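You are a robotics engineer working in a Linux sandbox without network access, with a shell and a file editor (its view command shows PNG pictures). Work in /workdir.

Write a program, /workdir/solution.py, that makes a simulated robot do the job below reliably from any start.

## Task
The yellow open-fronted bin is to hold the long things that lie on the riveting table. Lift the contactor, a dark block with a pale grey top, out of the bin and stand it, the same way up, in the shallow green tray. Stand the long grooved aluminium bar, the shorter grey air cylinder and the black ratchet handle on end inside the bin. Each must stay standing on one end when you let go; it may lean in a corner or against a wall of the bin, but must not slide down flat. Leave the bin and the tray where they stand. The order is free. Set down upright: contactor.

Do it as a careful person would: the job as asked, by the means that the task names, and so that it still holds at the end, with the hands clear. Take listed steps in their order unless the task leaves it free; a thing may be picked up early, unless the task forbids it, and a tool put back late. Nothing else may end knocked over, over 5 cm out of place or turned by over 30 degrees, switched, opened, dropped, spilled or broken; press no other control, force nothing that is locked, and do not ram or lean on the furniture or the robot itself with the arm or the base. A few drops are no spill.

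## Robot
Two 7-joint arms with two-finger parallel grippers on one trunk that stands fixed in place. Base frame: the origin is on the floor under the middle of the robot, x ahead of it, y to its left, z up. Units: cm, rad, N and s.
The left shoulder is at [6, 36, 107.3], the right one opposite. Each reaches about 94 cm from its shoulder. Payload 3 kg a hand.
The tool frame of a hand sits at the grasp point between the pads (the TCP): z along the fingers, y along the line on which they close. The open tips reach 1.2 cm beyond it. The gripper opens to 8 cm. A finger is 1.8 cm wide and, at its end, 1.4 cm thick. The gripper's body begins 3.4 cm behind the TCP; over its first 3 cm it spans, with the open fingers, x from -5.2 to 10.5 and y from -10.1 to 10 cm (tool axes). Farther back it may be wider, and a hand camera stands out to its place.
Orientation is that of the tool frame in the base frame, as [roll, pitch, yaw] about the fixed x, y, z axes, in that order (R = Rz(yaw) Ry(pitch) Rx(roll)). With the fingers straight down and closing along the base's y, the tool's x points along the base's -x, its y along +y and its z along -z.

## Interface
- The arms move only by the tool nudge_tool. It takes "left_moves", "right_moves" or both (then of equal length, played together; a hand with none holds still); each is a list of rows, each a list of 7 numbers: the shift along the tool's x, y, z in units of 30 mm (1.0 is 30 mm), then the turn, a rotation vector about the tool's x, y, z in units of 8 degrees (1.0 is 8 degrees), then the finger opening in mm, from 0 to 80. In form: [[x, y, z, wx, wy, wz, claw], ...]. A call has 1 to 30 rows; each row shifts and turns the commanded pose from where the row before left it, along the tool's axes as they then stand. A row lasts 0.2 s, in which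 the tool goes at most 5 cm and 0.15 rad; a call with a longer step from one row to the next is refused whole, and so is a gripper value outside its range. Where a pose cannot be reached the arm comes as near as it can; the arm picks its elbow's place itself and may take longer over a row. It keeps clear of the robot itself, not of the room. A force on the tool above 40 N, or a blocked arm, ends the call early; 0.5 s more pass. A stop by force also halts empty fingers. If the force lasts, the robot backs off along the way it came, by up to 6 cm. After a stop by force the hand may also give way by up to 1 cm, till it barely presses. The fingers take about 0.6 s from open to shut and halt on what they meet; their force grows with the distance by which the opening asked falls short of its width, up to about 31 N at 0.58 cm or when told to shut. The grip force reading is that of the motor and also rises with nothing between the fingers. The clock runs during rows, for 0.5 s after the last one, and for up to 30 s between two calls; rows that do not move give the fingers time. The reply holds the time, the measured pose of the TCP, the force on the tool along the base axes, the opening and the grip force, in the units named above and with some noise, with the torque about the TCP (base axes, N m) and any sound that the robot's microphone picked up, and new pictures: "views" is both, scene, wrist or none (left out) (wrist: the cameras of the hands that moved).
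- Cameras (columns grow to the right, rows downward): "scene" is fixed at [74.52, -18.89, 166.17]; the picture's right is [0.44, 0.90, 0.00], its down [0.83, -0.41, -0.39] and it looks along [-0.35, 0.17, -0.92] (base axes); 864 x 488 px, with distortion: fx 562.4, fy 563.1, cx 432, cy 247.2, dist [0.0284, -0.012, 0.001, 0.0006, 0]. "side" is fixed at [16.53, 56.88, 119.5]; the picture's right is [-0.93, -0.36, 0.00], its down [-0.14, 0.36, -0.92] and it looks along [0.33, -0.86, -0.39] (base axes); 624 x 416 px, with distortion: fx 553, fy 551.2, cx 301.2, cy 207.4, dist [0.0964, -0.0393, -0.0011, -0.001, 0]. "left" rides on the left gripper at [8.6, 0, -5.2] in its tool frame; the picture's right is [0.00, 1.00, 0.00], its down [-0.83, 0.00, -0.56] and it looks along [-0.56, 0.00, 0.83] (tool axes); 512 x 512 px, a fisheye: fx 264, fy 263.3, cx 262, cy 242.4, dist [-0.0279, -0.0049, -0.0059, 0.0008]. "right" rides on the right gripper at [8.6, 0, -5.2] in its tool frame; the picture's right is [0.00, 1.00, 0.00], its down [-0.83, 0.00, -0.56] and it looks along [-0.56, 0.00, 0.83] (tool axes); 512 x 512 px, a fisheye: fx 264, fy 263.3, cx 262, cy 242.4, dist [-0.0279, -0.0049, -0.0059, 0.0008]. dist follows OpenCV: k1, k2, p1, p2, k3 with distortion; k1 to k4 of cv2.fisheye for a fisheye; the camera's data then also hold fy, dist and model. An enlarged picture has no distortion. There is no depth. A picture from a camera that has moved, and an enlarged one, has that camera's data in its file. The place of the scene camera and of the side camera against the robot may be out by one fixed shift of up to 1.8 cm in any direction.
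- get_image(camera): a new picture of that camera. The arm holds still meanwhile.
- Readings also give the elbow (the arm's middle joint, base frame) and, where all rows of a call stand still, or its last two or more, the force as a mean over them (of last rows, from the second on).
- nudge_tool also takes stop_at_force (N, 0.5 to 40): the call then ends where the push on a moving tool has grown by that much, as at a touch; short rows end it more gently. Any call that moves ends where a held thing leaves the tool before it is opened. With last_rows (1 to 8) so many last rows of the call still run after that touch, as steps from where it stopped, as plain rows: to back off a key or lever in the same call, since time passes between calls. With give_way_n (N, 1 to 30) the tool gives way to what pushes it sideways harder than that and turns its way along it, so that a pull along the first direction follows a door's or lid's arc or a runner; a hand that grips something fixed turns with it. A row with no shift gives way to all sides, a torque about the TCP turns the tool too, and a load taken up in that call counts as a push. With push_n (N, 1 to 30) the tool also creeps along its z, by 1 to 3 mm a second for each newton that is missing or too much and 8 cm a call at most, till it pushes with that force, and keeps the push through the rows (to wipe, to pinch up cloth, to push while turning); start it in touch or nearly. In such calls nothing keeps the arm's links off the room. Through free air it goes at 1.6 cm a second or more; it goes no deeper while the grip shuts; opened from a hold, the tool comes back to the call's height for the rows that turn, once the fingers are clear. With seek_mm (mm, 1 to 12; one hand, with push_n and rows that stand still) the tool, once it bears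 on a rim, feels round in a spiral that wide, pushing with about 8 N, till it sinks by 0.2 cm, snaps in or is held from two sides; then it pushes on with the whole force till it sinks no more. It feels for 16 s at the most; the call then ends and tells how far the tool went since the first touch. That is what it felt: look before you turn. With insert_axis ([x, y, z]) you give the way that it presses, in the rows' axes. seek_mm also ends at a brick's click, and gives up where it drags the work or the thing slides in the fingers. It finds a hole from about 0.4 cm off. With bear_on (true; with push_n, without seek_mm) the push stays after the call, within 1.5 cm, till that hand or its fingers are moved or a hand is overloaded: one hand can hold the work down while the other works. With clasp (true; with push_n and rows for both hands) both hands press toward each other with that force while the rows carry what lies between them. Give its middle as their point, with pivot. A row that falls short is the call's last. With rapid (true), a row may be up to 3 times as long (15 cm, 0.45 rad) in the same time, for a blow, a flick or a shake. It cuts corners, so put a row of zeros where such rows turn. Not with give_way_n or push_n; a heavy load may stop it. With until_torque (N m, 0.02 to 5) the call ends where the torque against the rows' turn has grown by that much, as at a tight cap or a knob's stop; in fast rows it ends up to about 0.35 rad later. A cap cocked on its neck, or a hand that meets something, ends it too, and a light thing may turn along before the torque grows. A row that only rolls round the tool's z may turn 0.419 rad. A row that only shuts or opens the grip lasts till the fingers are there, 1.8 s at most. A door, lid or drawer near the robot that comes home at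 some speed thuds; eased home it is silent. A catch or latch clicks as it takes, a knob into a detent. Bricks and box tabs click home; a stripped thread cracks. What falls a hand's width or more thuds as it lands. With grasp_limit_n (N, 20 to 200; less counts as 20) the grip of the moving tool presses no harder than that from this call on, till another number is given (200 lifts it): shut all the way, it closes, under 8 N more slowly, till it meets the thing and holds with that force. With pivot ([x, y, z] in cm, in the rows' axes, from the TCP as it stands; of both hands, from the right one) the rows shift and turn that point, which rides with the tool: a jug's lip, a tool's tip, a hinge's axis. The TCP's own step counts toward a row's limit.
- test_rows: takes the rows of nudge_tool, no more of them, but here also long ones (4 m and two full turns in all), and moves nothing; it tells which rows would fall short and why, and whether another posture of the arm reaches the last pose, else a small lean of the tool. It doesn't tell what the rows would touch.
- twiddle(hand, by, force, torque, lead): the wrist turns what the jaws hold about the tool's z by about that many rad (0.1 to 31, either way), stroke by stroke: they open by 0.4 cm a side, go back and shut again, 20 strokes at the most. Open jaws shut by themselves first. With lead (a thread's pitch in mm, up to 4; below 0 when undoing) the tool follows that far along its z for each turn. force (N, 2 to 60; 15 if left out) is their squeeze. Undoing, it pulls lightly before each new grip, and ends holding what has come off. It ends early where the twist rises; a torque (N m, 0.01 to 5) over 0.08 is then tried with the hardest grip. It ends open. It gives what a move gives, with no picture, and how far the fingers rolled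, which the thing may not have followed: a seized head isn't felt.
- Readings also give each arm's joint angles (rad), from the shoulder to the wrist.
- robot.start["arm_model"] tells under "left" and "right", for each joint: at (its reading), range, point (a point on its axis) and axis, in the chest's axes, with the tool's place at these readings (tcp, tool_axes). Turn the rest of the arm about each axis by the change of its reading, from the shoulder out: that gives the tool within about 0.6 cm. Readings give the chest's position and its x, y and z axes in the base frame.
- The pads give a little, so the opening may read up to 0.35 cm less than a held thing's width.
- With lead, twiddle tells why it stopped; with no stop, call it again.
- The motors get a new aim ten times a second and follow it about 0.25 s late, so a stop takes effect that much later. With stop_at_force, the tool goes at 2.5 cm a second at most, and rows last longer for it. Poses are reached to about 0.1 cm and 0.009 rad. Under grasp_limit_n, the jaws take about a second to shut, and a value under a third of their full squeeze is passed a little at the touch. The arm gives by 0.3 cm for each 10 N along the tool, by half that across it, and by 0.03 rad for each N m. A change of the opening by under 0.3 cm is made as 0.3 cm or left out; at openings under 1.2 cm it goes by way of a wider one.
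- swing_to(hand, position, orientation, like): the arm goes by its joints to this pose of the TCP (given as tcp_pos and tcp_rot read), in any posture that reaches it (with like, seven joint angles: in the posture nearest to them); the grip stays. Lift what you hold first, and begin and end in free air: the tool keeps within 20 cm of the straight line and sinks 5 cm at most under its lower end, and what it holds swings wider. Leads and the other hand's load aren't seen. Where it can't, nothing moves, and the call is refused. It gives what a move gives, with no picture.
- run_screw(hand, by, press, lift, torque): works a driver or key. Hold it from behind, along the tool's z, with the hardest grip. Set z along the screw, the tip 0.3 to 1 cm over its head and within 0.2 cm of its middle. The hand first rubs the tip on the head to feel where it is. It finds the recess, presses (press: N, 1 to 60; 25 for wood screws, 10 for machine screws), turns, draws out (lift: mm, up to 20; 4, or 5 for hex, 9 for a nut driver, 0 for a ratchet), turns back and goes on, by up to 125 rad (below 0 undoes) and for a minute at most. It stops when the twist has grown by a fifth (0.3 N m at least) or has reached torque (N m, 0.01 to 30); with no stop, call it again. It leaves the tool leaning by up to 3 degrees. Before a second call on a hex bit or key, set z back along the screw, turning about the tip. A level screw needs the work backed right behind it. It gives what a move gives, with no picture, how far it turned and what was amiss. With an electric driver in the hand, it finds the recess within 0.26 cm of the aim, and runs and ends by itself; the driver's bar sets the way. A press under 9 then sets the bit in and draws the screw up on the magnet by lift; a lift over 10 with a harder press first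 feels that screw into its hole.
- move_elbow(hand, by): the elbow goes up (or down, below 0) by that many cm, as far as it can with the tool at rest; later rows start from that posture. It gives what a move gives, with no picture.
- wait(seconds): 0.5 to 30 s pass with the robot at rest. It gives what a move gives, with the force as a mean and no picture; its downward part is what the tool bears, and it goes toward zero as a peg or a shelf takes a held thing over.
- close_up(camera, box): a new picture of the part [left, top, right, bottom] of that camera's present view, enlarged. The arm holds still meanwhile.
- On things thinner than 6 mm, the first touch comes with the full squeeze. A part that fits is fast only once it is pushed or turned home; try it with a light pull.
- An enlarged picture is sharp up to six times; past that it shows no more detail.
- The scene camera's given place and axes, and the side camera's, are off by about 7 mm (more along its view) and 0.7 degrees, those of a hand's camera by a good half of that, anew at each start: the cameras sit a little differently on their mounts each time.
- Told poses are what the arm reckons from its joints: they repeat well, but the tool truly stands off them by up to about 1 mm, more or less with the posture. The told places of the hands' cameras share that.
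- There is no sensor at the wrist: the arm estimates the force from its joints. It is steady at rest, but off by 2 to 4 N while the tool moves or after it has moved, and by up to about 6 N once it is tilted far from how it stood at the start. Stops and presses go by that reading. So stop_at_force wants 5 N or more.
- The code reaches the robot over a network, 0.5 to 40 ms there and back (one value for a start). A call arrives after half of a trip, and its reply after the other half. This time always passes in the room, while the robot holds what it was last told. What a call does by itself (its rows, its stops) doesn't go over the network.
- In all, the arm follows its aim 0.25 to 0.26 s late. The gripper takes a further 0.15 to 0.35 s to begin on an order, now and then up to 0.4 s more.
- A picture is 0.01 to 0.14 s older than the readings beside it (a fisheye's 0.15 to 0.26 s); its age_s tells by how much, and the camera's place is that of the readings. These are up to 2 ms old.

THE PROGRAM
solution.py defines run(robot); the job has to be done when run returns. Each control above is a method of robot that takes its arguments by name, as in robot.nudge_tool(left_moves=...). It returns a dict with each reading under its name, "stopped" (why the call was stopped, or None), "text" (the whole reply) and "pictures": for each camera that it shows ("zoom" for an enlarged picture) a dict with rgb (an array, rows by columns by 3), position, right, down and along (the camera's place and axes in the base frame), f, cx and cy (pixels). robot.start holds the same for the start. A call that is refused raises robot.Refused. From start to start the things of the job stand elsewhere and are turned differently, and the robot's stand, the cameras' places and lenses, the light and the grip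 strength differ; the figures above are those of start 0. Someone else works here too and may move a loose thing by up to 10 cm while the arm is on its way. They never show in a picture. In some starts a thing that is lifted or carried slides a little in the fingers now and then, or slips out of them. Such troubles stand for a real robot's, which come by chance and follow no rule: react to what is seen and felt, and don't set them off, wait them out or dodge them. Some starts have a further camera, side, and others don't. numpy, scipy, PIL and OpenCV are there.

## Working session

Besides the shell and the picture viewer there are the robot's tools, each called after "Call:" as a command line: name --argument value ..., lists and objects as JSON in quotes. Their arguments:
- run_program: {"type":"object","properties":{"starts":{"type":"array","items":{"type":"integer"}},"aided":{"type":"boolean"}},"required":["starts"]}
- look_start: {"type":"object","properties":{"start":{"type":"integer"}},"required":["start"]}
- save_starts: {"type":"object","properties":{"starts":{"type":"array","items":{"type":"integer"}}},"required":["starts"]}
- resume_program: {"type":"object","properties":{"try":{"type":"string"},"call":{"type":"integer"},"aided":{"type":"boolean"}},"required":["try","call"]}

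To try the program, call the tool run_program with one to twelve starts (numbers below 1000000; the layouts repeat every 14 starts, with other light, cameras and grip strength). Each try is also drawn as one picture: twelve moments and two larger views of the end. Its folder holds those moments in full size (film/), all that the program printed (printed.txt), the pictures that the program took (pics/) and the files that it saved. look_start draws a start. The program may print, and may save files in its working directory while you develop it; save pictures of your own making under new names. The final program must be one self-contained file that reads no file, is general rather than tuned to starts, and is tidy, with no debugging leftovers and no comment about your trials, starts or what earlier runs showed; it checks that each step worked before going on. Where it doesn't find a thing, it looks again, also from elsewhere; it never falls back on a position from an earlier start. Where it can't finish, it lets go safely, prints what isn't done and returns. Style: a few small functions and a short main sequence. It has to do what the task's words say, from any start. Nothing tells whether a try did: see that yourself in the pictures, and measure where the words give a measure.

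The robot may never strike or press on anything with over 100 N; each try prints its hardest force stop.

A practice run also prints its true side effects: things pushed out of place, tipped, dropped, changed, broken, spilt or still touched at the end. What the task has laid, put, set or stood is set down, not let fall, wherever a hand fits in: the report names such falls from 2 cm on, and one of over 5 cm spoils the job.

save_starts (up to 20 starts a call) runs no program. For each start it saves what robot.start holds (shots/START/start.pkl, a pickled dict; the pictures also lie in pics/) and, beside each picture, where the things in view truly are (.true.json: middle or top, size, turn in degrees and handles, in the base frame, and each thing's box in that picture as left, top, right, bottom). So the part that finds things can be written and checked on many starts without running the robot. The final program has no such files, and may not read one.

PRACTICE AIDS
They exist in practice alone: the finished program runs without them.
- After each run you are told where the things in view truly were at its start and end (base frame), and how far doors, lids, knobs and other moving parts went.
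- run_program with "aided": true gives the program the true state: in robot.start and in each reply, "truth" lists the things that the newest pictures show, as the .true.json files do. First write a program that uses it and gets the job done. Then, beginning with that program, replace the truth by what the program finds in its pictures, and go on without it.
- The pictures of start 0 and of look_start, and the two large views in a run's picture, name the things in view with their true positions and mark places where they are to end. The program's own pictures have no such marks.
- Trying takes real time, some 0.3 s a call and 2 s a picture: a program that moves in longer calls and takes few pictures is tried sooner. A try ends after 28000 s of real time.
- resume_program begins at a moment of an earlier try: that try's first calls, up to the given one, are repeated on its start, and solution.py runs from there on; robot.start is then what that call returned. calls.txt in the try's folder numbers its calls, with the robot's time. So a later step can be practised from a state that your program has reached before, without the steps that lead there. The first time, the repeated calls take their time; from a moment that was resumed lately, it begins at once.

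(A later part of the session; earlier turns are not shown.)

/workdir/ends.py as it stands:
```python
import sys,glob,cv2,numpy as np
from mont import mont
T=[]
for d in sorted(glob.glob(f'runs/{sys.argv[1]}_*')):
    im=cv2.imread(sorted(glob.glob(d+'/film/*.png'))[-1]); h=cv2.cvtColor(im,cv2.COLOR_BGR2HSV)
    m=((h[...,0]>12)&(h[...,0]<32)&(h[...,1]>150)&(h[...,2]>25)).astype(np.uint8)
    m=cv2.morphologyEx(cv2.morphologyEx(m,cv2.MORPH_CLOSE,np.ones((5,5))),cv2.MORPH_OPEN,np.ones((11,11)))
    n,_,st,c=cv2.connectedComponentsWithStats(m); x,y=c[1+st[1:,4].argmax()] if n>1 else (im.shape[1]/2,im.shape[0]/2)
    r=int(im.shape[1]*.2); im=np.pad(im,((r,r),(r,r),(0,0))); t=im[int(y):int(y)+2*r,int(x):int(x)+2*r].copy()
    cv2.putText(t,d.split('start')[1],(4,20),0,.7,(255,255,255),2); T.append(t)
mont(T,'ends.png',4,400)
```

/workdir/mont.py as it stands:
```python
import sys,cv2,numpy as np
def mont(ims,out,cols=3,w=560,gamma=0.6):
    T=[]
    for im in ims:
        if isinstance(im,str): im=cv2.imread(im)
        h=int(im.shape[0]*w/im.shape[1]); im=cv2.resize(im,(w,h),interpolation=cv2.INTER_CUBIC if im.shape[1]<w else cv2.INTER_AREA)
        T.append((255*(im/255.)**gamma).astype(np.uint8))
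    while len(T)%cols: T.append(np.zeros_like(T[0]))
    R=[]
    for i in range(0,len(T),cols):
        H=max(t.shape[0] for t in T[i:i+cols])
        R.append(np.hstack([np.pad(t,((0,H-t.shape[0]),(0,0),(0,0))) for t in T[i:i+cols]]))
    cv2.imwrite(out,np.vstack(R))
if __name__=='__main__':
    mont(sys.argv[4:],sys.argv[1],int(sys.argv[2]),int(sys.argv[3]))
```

View /workdir/ends.png

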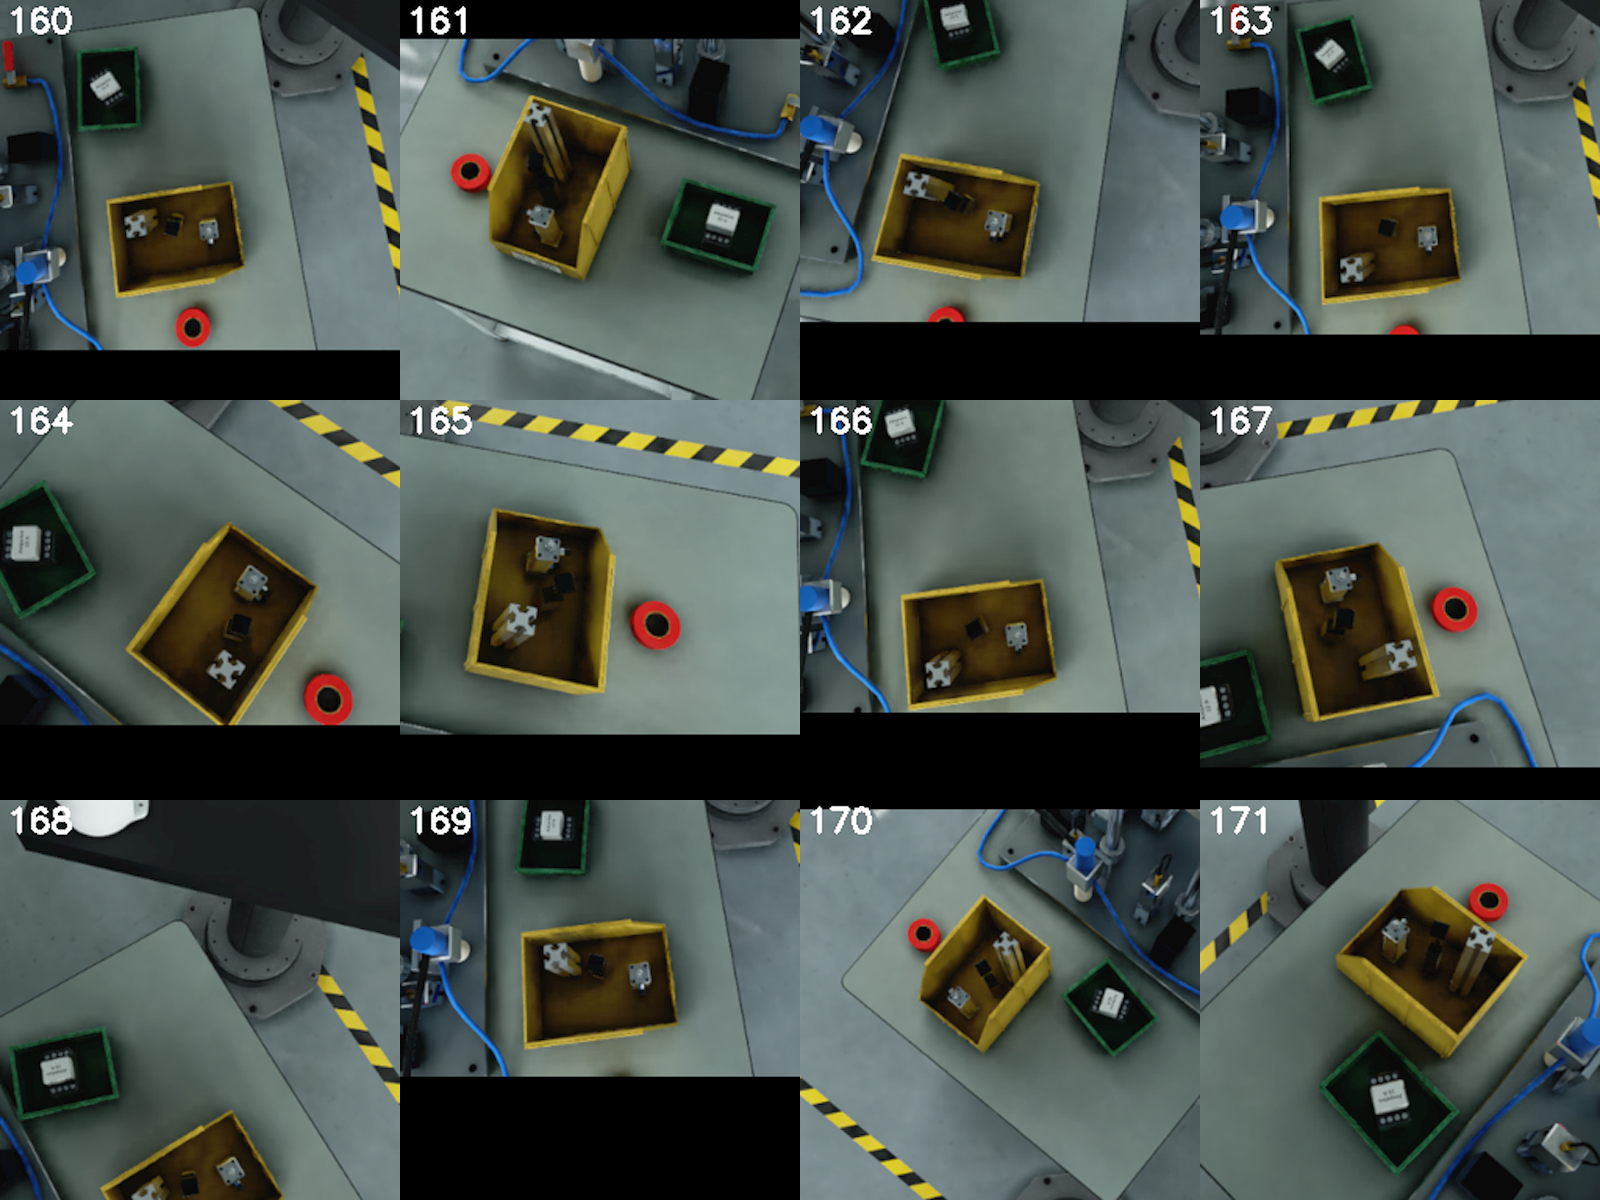

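Call:
run_program --starts '[172,173,174,175,176,177,178,179,180,181,182,183]'

```text
start 172: the program ran to its end; ended at 708 s after 243 calls; force stops 0; side effects: none; picture: runs/043_start172/film.png
truly, at the start (base frame, cm): contactor middle [74.3, 13.5, 79.0], turned -135.0 degrees; done tray top [61.2, -13.9, 75.3], turned -115.0 degrees; air cylinder middle [40.8, -9.0, 76.3], turned 130.0 degrees; profile offcut middle [59.5, 8.3, 76.5], turned 130.0 degrees; ratchet handle middle [47.4, 5.7, 76.1], turned 0.0 degrees; finished parts tray middle [61.2, -13.9, 76.8], turned -115.0 degrees; spin riveter air valve middle [64.1, -39.1, 81.1], turned to 0.0 degrees (shut 0.0, open 90.0); stacking bin middle [75.7, 12.1, 81.2], turned -135.0 degrees
truly, at the end (base frame, cm): contactor middle [61.3, -13.4, 78.9], turned -175.0 degrees; done tray top [61.2, -13.9, 75.3], turned -115.0 degrees; air cylinder middle [71.7, 16.5, 81.4], turned -135.0 degrees; bin top [75.7, 12.1, 75.4], turned -135.0 degrees; profile offcut middle [77.5, 5.9, 84.3], turned -141.0 degrees; ratchet handle middle [74.7, 11.0, 83.2], turned -141.0 degrees; spin riveter air valve middle [64.1, -39.1, 81.1], turned to 0.0 degrees (shut 0.0, open 90.0)
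truly, parts that move: spin riveter air valve turns from 0 (shut) to 90 (open) degrees: 0 at the start, 0 to 0 on the way, 0 at the end; spin riveter loading slide slides from 0 (shut) to 140 (open) mm: 0 at the start, 0 to 0 on the way, 0 at the end; spin riveter peening head slides from 0 (shut) to 60 (open) mm: 0 at the start, 0 to 0 on the way, 0 at the end
Starting the step again: the bar slipped out
Starting the step again: the cylinder slipped out
Starting the step again: the cylinder slipped out

start 173: the program ran to its end; ended at 376 s after 136 calls; force stops 0; side effects: none; picture: runs/043_start173/film.png
truly, at the start (base frame, cm): contactor middle [70.8, 10.0, 79.0], turned -135.0 degrees; done tray top [68.6, -13.0, 75.3], turned -136.0 degrees; air cylinder middle [40.5, -19.1, 76.3], turned 145.0 degrees; profile offcut middle [53.4, 16.5, 76.5], turned -137.0 degrees; ratchet handle middle [49.6, -1.9, 76.1], turned -96.0 degrees; stacking bin middle [72.2, 8.6, 81.2], turned -135.0 degrees; insulating tape middle [84.2, 20.6, 75.9], turned -135.0 degrees; finished parts tray middle [68.6, -13.0, 76.8], turned -136.0 degrees; spin riveter air valve middle [60.6, -42.7, 81.1], turned to 0.0 degrees (shut 0.0, open 90.0)
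truly, at the end (base frame, cm): contactor middle [66.9, -14.9, 78.9], turned 135.0 degrees; done tray top [68.6, -13.0, 75.3], turned -136.0 degrees; air cylinder middle [67.9, 12.6, 81.4], turned -135.0 degrees; bin top [72.2, 8.6, 75.4], turned -135.0 degrees; profile offcut middle [78.2, 6.5, 84.3], turned -118.0 degrees; ratchet handle middle [71.2, 7.4, 83.2], turned 62.0 degrees; spin riveter air valve middle [60.6, -42.7, 81.1], turned to 0.0 degrees (shut 0.0, open 90.0)
truly, parts that move: spin riveter air valve turns from 0 (shut) to 90 (open) degrees: 0 at the start, 0 to 0 on the way, 0 at the end; spin riveter loading slide slides from 0 (shut) to 140 (open) mm: 0 at the start, 0 to 0 on the way, 0 at the end
Starting the step again: the bar has to be taken another way

start 174: the program ran to its end; ended at 304 s after 120 calls; force stops 0; side effects: none; picture: runs/043_start174/film.png
truly, at the start (base frame, cm): contactor middle [69.1, 8.3, 79.0], turned -135.0 degrees; done tray top [57.1, -20.8, 75.3], turned 40.0 degrees; air cylinder middle [32.5, -9.0, 76.3], turned -110.0 degrees; bin top [70.5, 6.9, 75.4], turned -135.0 degrees; profile offcut middle [63.4, 24.9, 76.5], turned -154.0 degrees; ratchet handle middle [46.4, 1.4, 76.1], turned -163.0 degrees; finished parts tray middle [57.1, -20.8, 76.8], turned 40.0 degrees; spin riveter air valve middle [64.1, -39.1, 81.1], turned to 0.0 degrees (shut 0.0, open 90.0); stacking bin middle [70.5, 6.9, 81.2], turned -135.0 degrees; spin riveter peening head middle [89.8, -45.9, 98.9], slid to 0.0 (shut 0.0, open 6.0); spin riveter loading slide middle [88.7, -47.1, 79.7], slid to 0.0 (shut 0.0, open 14.0); insulating tape middle [82.5, 18.9, 75.9], turned -135.0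 degrees
truly, at the end (base frame, cm): contactor middle [57.5, -20.3, 78.9], turned 160.0 degrees; done tray top [57.1, -20.8, 75.3], turned 40.0 degrees; air cylinder middle [66.4, 10.9, 81.4], turned -135.0 degrees; bin top [70.5, 6.9, 75.4], turned -135.0 degrees; profile offcut middle [72.0, 0.6, 84.3], turned 42.0 degrees; ratchet handle middle [69.4, 5.3, 83.2], turned -139.0 degrees; spin riveter air valve middle [64.1, -39.1, 81.1], turned to 0.0 degrees (shut 0.0, open 90.0)
truly, parts that move: spin riveter air valve turns from 0 (shut) to 90 (open) degrees: 0 at the start, 0 to 0 on the way, 0 at the end; spin riveter peening head slides from 0 (shut) to 60 (open) mm: 0 at the start, 0 to 0 on the way, 0 at the end; spin riveter loading slide slides from 0 (shut) to 140 (open) mm: 0 at the start, 0 to 0 on the way, 0 at the end
Starting the step again: the cylinder is not where it was

start 175: the program ran to its end; ended at 340 s after 126 calls; force stops 0; side effects: none; picture: runs/043_start175/film.png
truly, at the start (base frame, cm): contactor middle [67.1, 6.3, 79.0], turned -135.0 degrees; done tray top [53.7, -16.4, 75.3], turned 47.0 degrees; air cylinder middle [31.0, -8.3, 76.3], turned 115.0 degrees; bin top [68.5, 4.9, 75.4], turned -135.0 degrees; profile offcut middle [50.9, 13.4, 76.5], turned -122.0 degrees; ratchet handle middle [41.0, -0.5, 76.1], turned 111.0 degrees; finished parts tray middle [53.7, -16.4, 76.8], turned 47.0 degrees; spin riveter air valve middle [64.1, -39.1, 81.1], turned to 0.0 degrees (shut 0.0, open 90.0); stacking bin middle [68.5, 4.9, 81.2], turned -135.0 degrees; insulating tape middle [80.5, 16.9, 75.9], turned -135.0 degrees; spin riveter peening head middle [89.8, -45.9, 98.9],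 slid to 0.0 (shut 0.0, open 6.0)
truly, at the end (base frame, cm): contactor middle [54.2, -15.9, 78.9], turned -133.0 degrees; done tray top [53.7, -16.4, 75.3], turned 47.0 degrees; air cylinder middle [64.5, 8.8, 81.4], turned -135.0 degrees; bin top [68.5, 4.9, 75.4], turned -135.0 degrees; profile offcut middle [74.8, 3.0, 84.3], turned 46.0 degrees; ratchet handle middle [69.9, 5.8, 83.2], turned 46.0 degrees; spin riveter air valve middle [64.1, -39.1, 81.1], turned to 0.0 degrees (shut 0.0, open 90.0)
truly, parts that move: spin riveter air valve turns from 0 (shut) to 90 (open) degrees: 0 at the start, 0 to 0 on the way, 0 at the end; spin riveter peening head slides from 0 (shut) to 60 (open) mm: 0 at the start, 0 to 0 on the way, 0 at the end

start 176: the program ran to its end; ended at 297 s after 118 calls; force stops 0; side effects: none; picture: runs/043_start176/film.png
truly, at the start (base frame, cm): contactor middle [79.6, 11.7, 79.0], turned -135.0 degrees; done tray top [63.3, -20.7, 75.3], turned 70.0 degrees; air cylinder middle [40.8, -16.6, 76.3], turned -17.0 degrees; bin top [81.0, 10.3, 75.4], turned -135.0 degrees; profile offcut middle [67.2, 21.3, 76.5], turned -135.0 degrees; ratchet handle middle [64.5, 2.7, 76.1], turned -117.0 degrees; finished parts tray middle [63.3, -20.7, 76.8], turned 70.0 degrees; spin riveter air valve middle [67.6, -42.7, 81.1], turned to 0.0 degrees (shut 0.0, open 90.0); stacking bin middle [81.0, 10.3, 81.2], turned -135.0 degrees; spin riveter peening head middle [93.3, -49.5, 98.9], slid to 0.0 (shut 0.0, open 6.0)
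truly, at the end (base frame, cm): contactor middle [63.7, -20.4, 78.9], turned 160.0 degrees; done tray top [63.3, -20.7, 75.3], turned 70.0 degrees; air cylinder middle [77.2, 14.7, 81.4], turned -135.0 degrees; bin top [81.1, 10.4, 75.4], turned -136.0 degrees; profile offcut middle [82.9, 4.6, 84.3], turned -143.0 degrees; ratchet handle middle [80.1, 9.2, 83.2], turned -143.0 degrees; spin riveter air valve middle [67.6, -42.7, 81.1], turned to 0.0 degrees (shut 0.0, open 90.0)
truly, parts that move: spin riveter air valve turns from 0 (shut) to 90 (open) degrees: 0 at the start, 0 to 0 on the way, 0 at the end; spin riveter peening head slides from 0 (shut) to 60 (open) mm: 0 at the start, 0 to 0 on the way, 0 at the end; spin riveter loading slide slides from 0 (shut) to 140 (open) mm: 0 at the start, 0 to 0 on the way, 0 at the end

start 177: the program ran to its end; ended at 577 s after 200 calls; force stops 0; side effects: none; picture: runs/043_start177/film.png
truly, at the start (base frame, cm): contactor middle [77.5, 9.6, 79.0], turned -135.0 degrees; done tray top [61.0, -23.2, 75.3], turned 55.0 degrees; air cylinder middle [43.6, -20.2, 76.3], turned 22.0 degrees; profile offcut middle [67.3, 21.4, 76.5], turned -140.0 degrees; ratchet handle middle [57.6, -1.2, 76.1], turned -105.0 degrees; finished parts tray middle [61.0, -23.2, 76.8], turned 55.0 degrees; spin riveter air valve middle [67.6, -42.7, 81.1], turned to 0.0 degrees (shut 0.0, open 90.0); stacking bin middle [78.9, 8.2, 81.2], turned -135.0 degrees; insulating tape middle [90.9, 20.2, 75.9], turned -135.0 degrees; spin riveter peening head middle [93.3, -49.5, 98.9], slid to 0.0 (shut 0.0, open 6.0)
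truly, at the end (base frame, cm): contactor middle [60.8, -22.9, 78.9], turned 175.0 degrees; done tray top [61.0, -23.2, 75.3], turned 55.0 degrees; air cylinder middle [74.6, 12.5, 81.4], turned -135.0 degrees; bin top [78.9, 8.2, 75.4], turned -135.0 degrees; profile offcut middle [85.3, 7.0, 84.3], turned 67.0 degrees; ratchet handle middle [77.5, 7.6, 83.2], turned 68.0 degrees; spin riveter air valve middle [67.6, -42.7, 81.1], turned to 0.0 degrees (shut 0.0, open 90.0)
truly, parts that move: spin riveter air valve turns from 0 (shut) to 90 (open) degrees: 0 at the start, 0 to 0 on the way, 0 at the end; spin riveter peening head slides from 0 (shut) to 60 (open) mm: 0 at the start, 0 to 0 on the way, 0 at the end; spin riveter loading slide slides from 0 (shut) to 140 (open) mm: 0 at the start, 0 to 0 on the way, 0 at the end
Starting the step again: the bar slipped out
Starting the step again: the ratchet slipped out
Starting the step again: the cylinder has to be taken another way
Starting the step again: the cylinder slipped out
Starting the step again: it found no way there; nothing moved

start 178: the program ran to its end; ended at 472 s after 171 calls; force stops 0; side effects: none; picture: runs/043_start178/film.png
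truly, at the start (base frame, cm): contactor middle [73.5, 5.7, 79.0], turned -135.0 degrees; done tray top [61.1, -21.3, 75.3], turned -158.0 degrees; air cylinder middle [48.1, -17.4, 76.3], turned 33.0 degrees; profile offcut middle [77.7, 27.4, 76.5], turned 139.0 degrees; ratchet handle middle [52.8, -4.5, 76.1], turned 47.0 degrees; spin riveter air valve middle [71.2, -39.1, 81.1], turned to 0.0 degrees (shut 0.0, open 90.0); finished parts tray middle [61.1, -21.3, 76.8], turned -158.0 degrees; spin riveter peening head middle [96.9, -45.9, 98.9], slid to 0.0 (shut 0.0, open 6.0); stacking bin middle [75.0, 4.3, 81.2], turned -135.0 degrees; spin riveter loading slide middle [95.7, -47.1, 79.7], slid to 0.0 (shut 0.0, open 14.0)
truly, at the end (base frame, cm): contactor middle [61.5, -21.4, 78.9], turned 173.0 degrees; done tray top [61.1, -21.3, 75.3], turned -158.0 degrees; air cylinder middle [70.8, 8.2, 81.4], turned -135.0 degrees; bin top [75.2, 4.5, 75.4], turned -137.0 degrees; profile offcut middle [81.3, 2.8, 84.3], turned 49.0 degrees; ratchet handle middle [76.4, 5.6, 83.2], turned 49.0 degrees
truly, parts that move: spin riveter air valve turns from 0 (shut) to 90 (open) degrees: 0 at the start, 0 to 0 on the way, 0 at the end; spin riveter peening head slides from 0 (shut) to 60 (open) mm: 0 at the start, 0 to 0 on the way, 0 at the end; spin riveter loading slide slides from 0 (shut) to 140 (open) mm: 0 at the start, 0 to 0 on the way, 0 at the end
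Starting the step again: the cylinder has to be taken another way

start 179: the program ran to its end; ended at 530 s after 163 calls; force stops 0; side effects: none; picture: runs/043_start179/film.png
truly, at the start (base frame, cm): contactor middle [63.6, -4.2, 79.0], turned -135.0 degrees; done tray top [55.8, -32.0, 75.3], turned 43.0 degrees; air cylinder middle [35.6, -24.2, 76.3], turned -45.0 degrees; bin top [65.1, -5.6, 75.4], turned -135.0 degrees; profile offcut middle [46.5, -5.3, 76.5], turned 150.0 degrees; ratchet handle middle [36.9, -14.3, 76.1], turned 109.0 degrees; spin riveter air valve middle [64.1, -46.2, 81.1], turned to 0.0 degrees (shut 0.0, open 90.0); stacking bin middle [65.1, -5.6, 81.2], turned -135.0 degrees; finished parts tray middle [55.8, -32.0, 76.8], turned 43.0 degrees; insulating tape middle [77.1, 6.4, 75.9], turned -135.0 degrees; spin riveter peening head middle [89.8, -53.0, 98.9], slid to 0.0 (shut 0.0, open 6.0); spin riveter loading slide middle [88.7, -54.2, 79.7], slid to 0.0 (shut 0.0, open 14.0)
truly, at the end (base frame, cm): contactor middle [56.0, -31.9, 78.9], turned -47.0 degrees; done tray top [55.8, -32.0, 75.3], turned 43.0 degrees; air cylinder middle [60.9, -1.4, 81.4], turned -136.0 degrees; bin top [65.1, -5.6, 75.4], turned -135.0 degrees; profile offcut middle [66.7, -11.6, 84.3], turned -158.0 degrees; ratchet handle middle [66.4, -4.4, 83.2], turned -159.0 degrees; spin riveter air valve middle [64.1, -46.2, 81.1], turned to 0.0 degrees (shut 0.0, open 90.0); finished parts tray middle [55.8, -32.0, 76.8], turned 43.0 degrees
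truly, parts that move: spin riveter air valve turns from 0 (shut) to 90 (open) degrees: 0 at the start, 0 to 0 on the way, 0 at the end; spin riveter peening head slides from 0 (shut) to 60 (open) mm: 0 at the start, 0 to 0 on the way, 0 at the end; spin riveter loading slide slides from 0 (shut) to 140 (open) mm: 0 at the start, 0 to 0 on the way, 0 at the end
Starting the step again: the cylinder is not where it was
Starting the step again: the cylinder slipped out

start 180: the program ran to its end; ended at 322 s after 124 calls; force stops 0; side effects: none; picture: runs/043_start180/film.png
truly, at the start (base frame, cm): contactor middle [72.5, 11.8, 79.0], turned -135.0 degrees; done tray top [54.9, -23.0, 75.3], turned 26.0 degrees; air cylinder middle [34.5, -6.1, 76.3], turned 143.0 degrees; profile offcut middle [56.7, 16.7, 76.5], turned -130.0 degrees; ratchet handle middle [44.4, 2.2, 76.1], turned 157.0 degrees; finished parts tray middle [54.9, -23.0, 76.8], turned 26.0 degrees; spin riveter air valve middle [60.6, -42.7, 81.1], turned to 0.0 degrees (shut 0.0, open 90.0); stacking bin middle [74.0, 10.3, 81.2], turned -135.0 degrees
truly, at the end (base frame, cm): contactor middle [54.8, -23.0, 78.9], turned 176.0 degrees; done tray top [54.9, -23.0, 75.3], turned 26.0 degrees; air cylinder middle [69.6, 15.0, 81.4], turned -140.0 degrees; bin top [74.0, 10.3, 75.4], turned -135.0 degrees; profile offcut middle [79.6, 8.9, 84.3], turned 78.0 degrees; ratchet handle middle [72.6, 9.0, 83.2], turned 79.0 degrees; spin riveter air valve middle [60.6, -42.7, 81.1], turned to 0.0 degrees (shut 0.0, open 90.0)
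truly, parts that move: spin riveter air valve turns from 0 (shut) to 90 (open) degrees: 0 at the start, 0 to 0 on the way, 0 at the end; spin riveter loading slide slides from 0 (shut) to 140 (open) mm: 0 at the start, 0 to 0 on the way, 0 at the end; spin riveter peening head slides from 0 (shut) to 60 (open) mm: 0 at the start, 0 to 0 on the way, 0 at the end

start 181: the program ran to its end; ended at 334 s after 136 calls; force stops 0; side effects: none; picture: runs/043_start181/film.png
truly, at the start (base frame, cm): contactor middle [71.8, 14.0, 79.0], turned -90.0 degrees; done tray top [80.6, -7.1, 75.3], turned 94.0 degrees; air cylinder middle [51.8, -3.9, 76.3], turned -51.0 degrees; profile offcut middle [51.9, 18.9, 76.5], turned -73.0 degrees; ratchet handle middle [59.0, -20.9, 76.1], turned -46.0 degrees; stacking bin middle [73.8, 14.0, 81.2], turned -90.0 degrees; insulating tape middle [73.8, 31.0, 75.9], turned -90.0 degrees; finished parts tray middle [80.6, -7.1, 76.8], turned 94.0 degrees
truly, at the end (base frame, cm): contactor middle [80.7, -7.0, 78.9], turned -177.0 degrees; done tray top [80.6, -7.1, 75.3], turned 94.0 degrees; air cylinder middle [67.7, 13.6, 81.4], turned -90.0 degrees; bin top [73.8, 14.0, 75.4], turned -90.0 degrees; profile offcut middle [79.4, 16.9, 84.3], turned -44.0 degrees; ratchet handle middle [73.7, 12.0, 83.2], turned 137.0 degrees
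truly, parts that move: spin riveter air valve turns from 0 (shut) to 90 (open) degrees: 0 at the start, 0 to 0 on the way, 0 at the end; spin riveter loading slide slides from 0 (shut) to 140 (open) mm: 0 at the start, 0 to 0 on the way, 0 at the end

start 182: the program ran to its end; ended at 507 s after 182 calls; force stops 0; side effects: none; picture: runs/043_start182/film.png
truly, at the start (base frame, cm): contactor middle [68.4, 0.5, 79.0], turned -135.0 degrees; done tray top [57.3, -26.3, 75.3], turned -63.0 degrees; air cylinder middle [37.8, -17.1, 76.3], turned 151.0 degrees; bin top [69.8, -0.9, 75.4], turned -135.0 degrees; profile offcut middle [56.0, 10.1, 76.5], turned -135.0 degrees; ratchet handle middle [41.1, -10.7, 76.1], turned -49.0 degrees; finished parts tray middle [57.3, -26.3, 76.8], turned -63.0 degrees; stacking bin middle [69.8, -0.9, 81.2], turned -135.0 degrees; spin riveter air valve middle [64.1, -46.2, 81.1], turned to 0.0 degrees (shut 0.0, open 90.0); insulating tape middle [81.8, 11.1, 75.9], turned -135.0 degrees
truly, at the end (base frame, cm): contactor middle [57.0, -26.5, 78.9], turned -94.0 degrees; done tray top [57.3, -26.3, 75.3], turned -63.0 degrees; air cylinder middle [65.4, 2.9, 81.4], turned -135.0 degrees; bin top [69.8, -0.9, 75.4], turned -135.0 degrees; profile offcut middle [71.2, -7.2, 84.3], turned -139.0 degrees; ratchet handle middle [68.3, -2.4, 83.2], turned -139.0 degrees; spin riveter air valve middle [64.1, -46.2, 81.1], turned to 0.0 degrees (shut 0.0, open 90.0)
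truly, parts that move: spin riveter air valve turns from 0 (shut) to 90 (open) degrees: 0 at the start, 0 to 0 on the way, 0 at the end; spin riveter loading slide slides from 0 (shut) to 140 (open) mm: 0 at the start, 0 to 0 on the way, 0 at the end; spin riveter peening head slides from 0 (shut) to 60 (open) mm: 0 at the start, 0 to 0 on the way, 0 at the end
Starting the step again: the cylinder slipped out

start 183: the program ran to its end; ended at 311 s after 128 calls; force stops 0; side effects: none; picture: runs/043_start183/film.png
truly, at the start (base frame, cm): contactor middle [75.0, 14.2, 79.0], turned -135.0 degrees; done tray top [62.1, -10.6, 75.3], turned -143.0 degrees; air cylinder middle [38.1, -6.3, 76.3], turned -115.0 degrees; profile offcut middle [60.6, 22.3, 76.5], turned -125.0 degrees; ratchet handle middle [50.5, 2.1, 76.1], turned -47.0 degrees; finished parts tray middle [62.1, -10.6, 76.8], turned -143.0 degrees; spin riveter air valve middle [64.1, -39.1, 81.1], turned to 0.0 degrees (shut 0.0, open 90.0); stacking bin middle [76.4, 12.8, 81.2], turned -135.0 degrees
truly, at the end (base frame, cm): contactor middle [62.2, -10.9, 78.9], turned -143.0 degrees; done tray top [62.1, -10.6, 75.3], turned -143.0 degrees; air cylinder middle [72.4, 17.1, 81.4], turned -135.0 degrees; bin top [76.4, 12.8, 75.4], turned -135.0 degrees; profile offcut middle [78.1, 6.9, 84.3], turned -142.0 degrees; ratchet handle middle [75.3, 11.7, 83.2], turned -143.0 degrees; spin riveter air valve middle [64.1, -39.1, 81.1], turned to 0.0 degrees (shut 0.0, open 90.0)
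truly, parts that move: spin riveter air valve turns from 0 (shut) to 90 (open) degrees: 0 at the start, 0 to 0 on the way, 0 at the end; spin riveter loading slide slides from 0 (shut) to 140 (open) mm: 0 at the start, 0 to 0 on the way, 0 at the end
```

```bash
cd /workdir && python3 ends.py 043; cat runs/04[23]_*/printed.txt | sort | uniq -c; grep -l "slipped out" runs/04[23]_*/printed.txt; cmp solution.py runs/043_start183/solution.py && echo same; grep -nE "open\(|pickle|truth|import |start [0-9]|trial|TODO" solution.py; awk 'length>120' solution.py | wc -l; python3 -m pyflakes solution.py 2>&1 | head
```

```text
      1 Starting the step again: it found no way there; nothing moved
      1 Starting the step again: the bar has to be taken another way
      2 Starting the step again: the bar slipped out
      1 Starting the step again: the contactor has to be taken another way
      4 Starting the step again: the cylinder has to be taken another way
      2 Starting the step again: the cylinder is not where it was
      7 Starting the step again: the cylinder slipped out
      1 Starting the step again: the ratchet slipped out
runs/042_start165/printed.txt
runs/043_start172/printed.txt
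runs/043_start177/printed.txt
runs/043_start179/printed.txt
runs/043_start182/printed.txt
same
7:import itertools
8:from collections import namedtuple
9:from functools import cache, cached_property, partial
11:import cv2
12:import numpy as np
13:from scipy.spatial import ConvexHull
14:from scipy.spatial.transform import Rotation
0
python3.13: No module named pyflakes
```

View /workdir/ends.png

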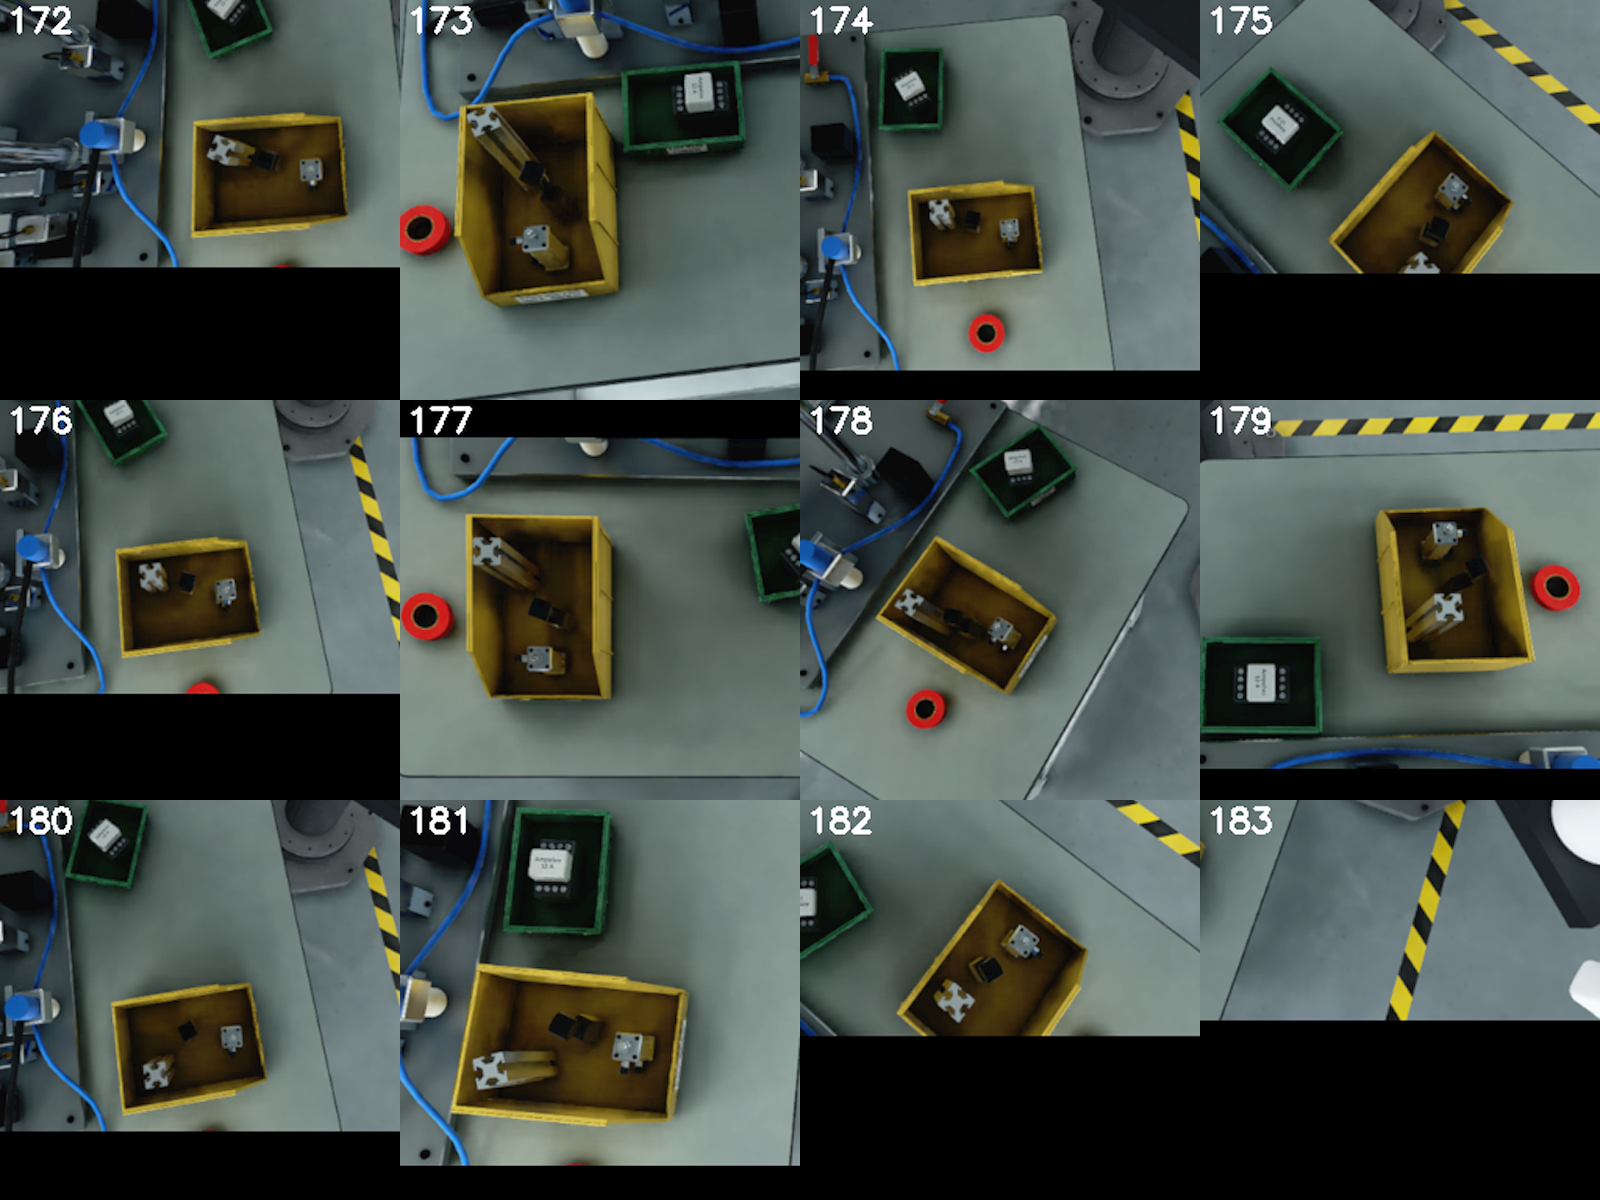

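View /workdir/runs/043_start183/film.png

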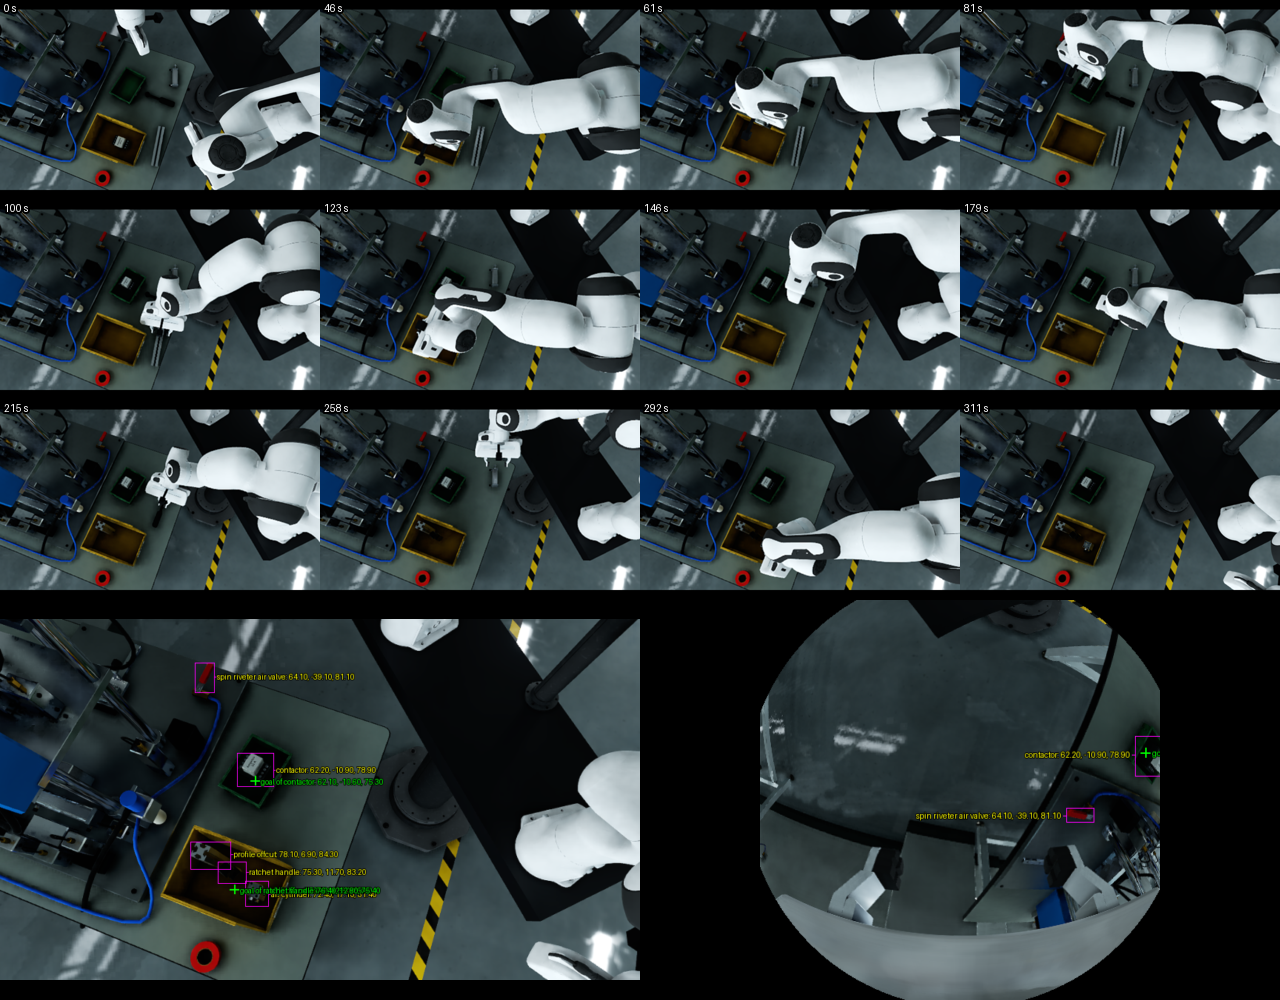

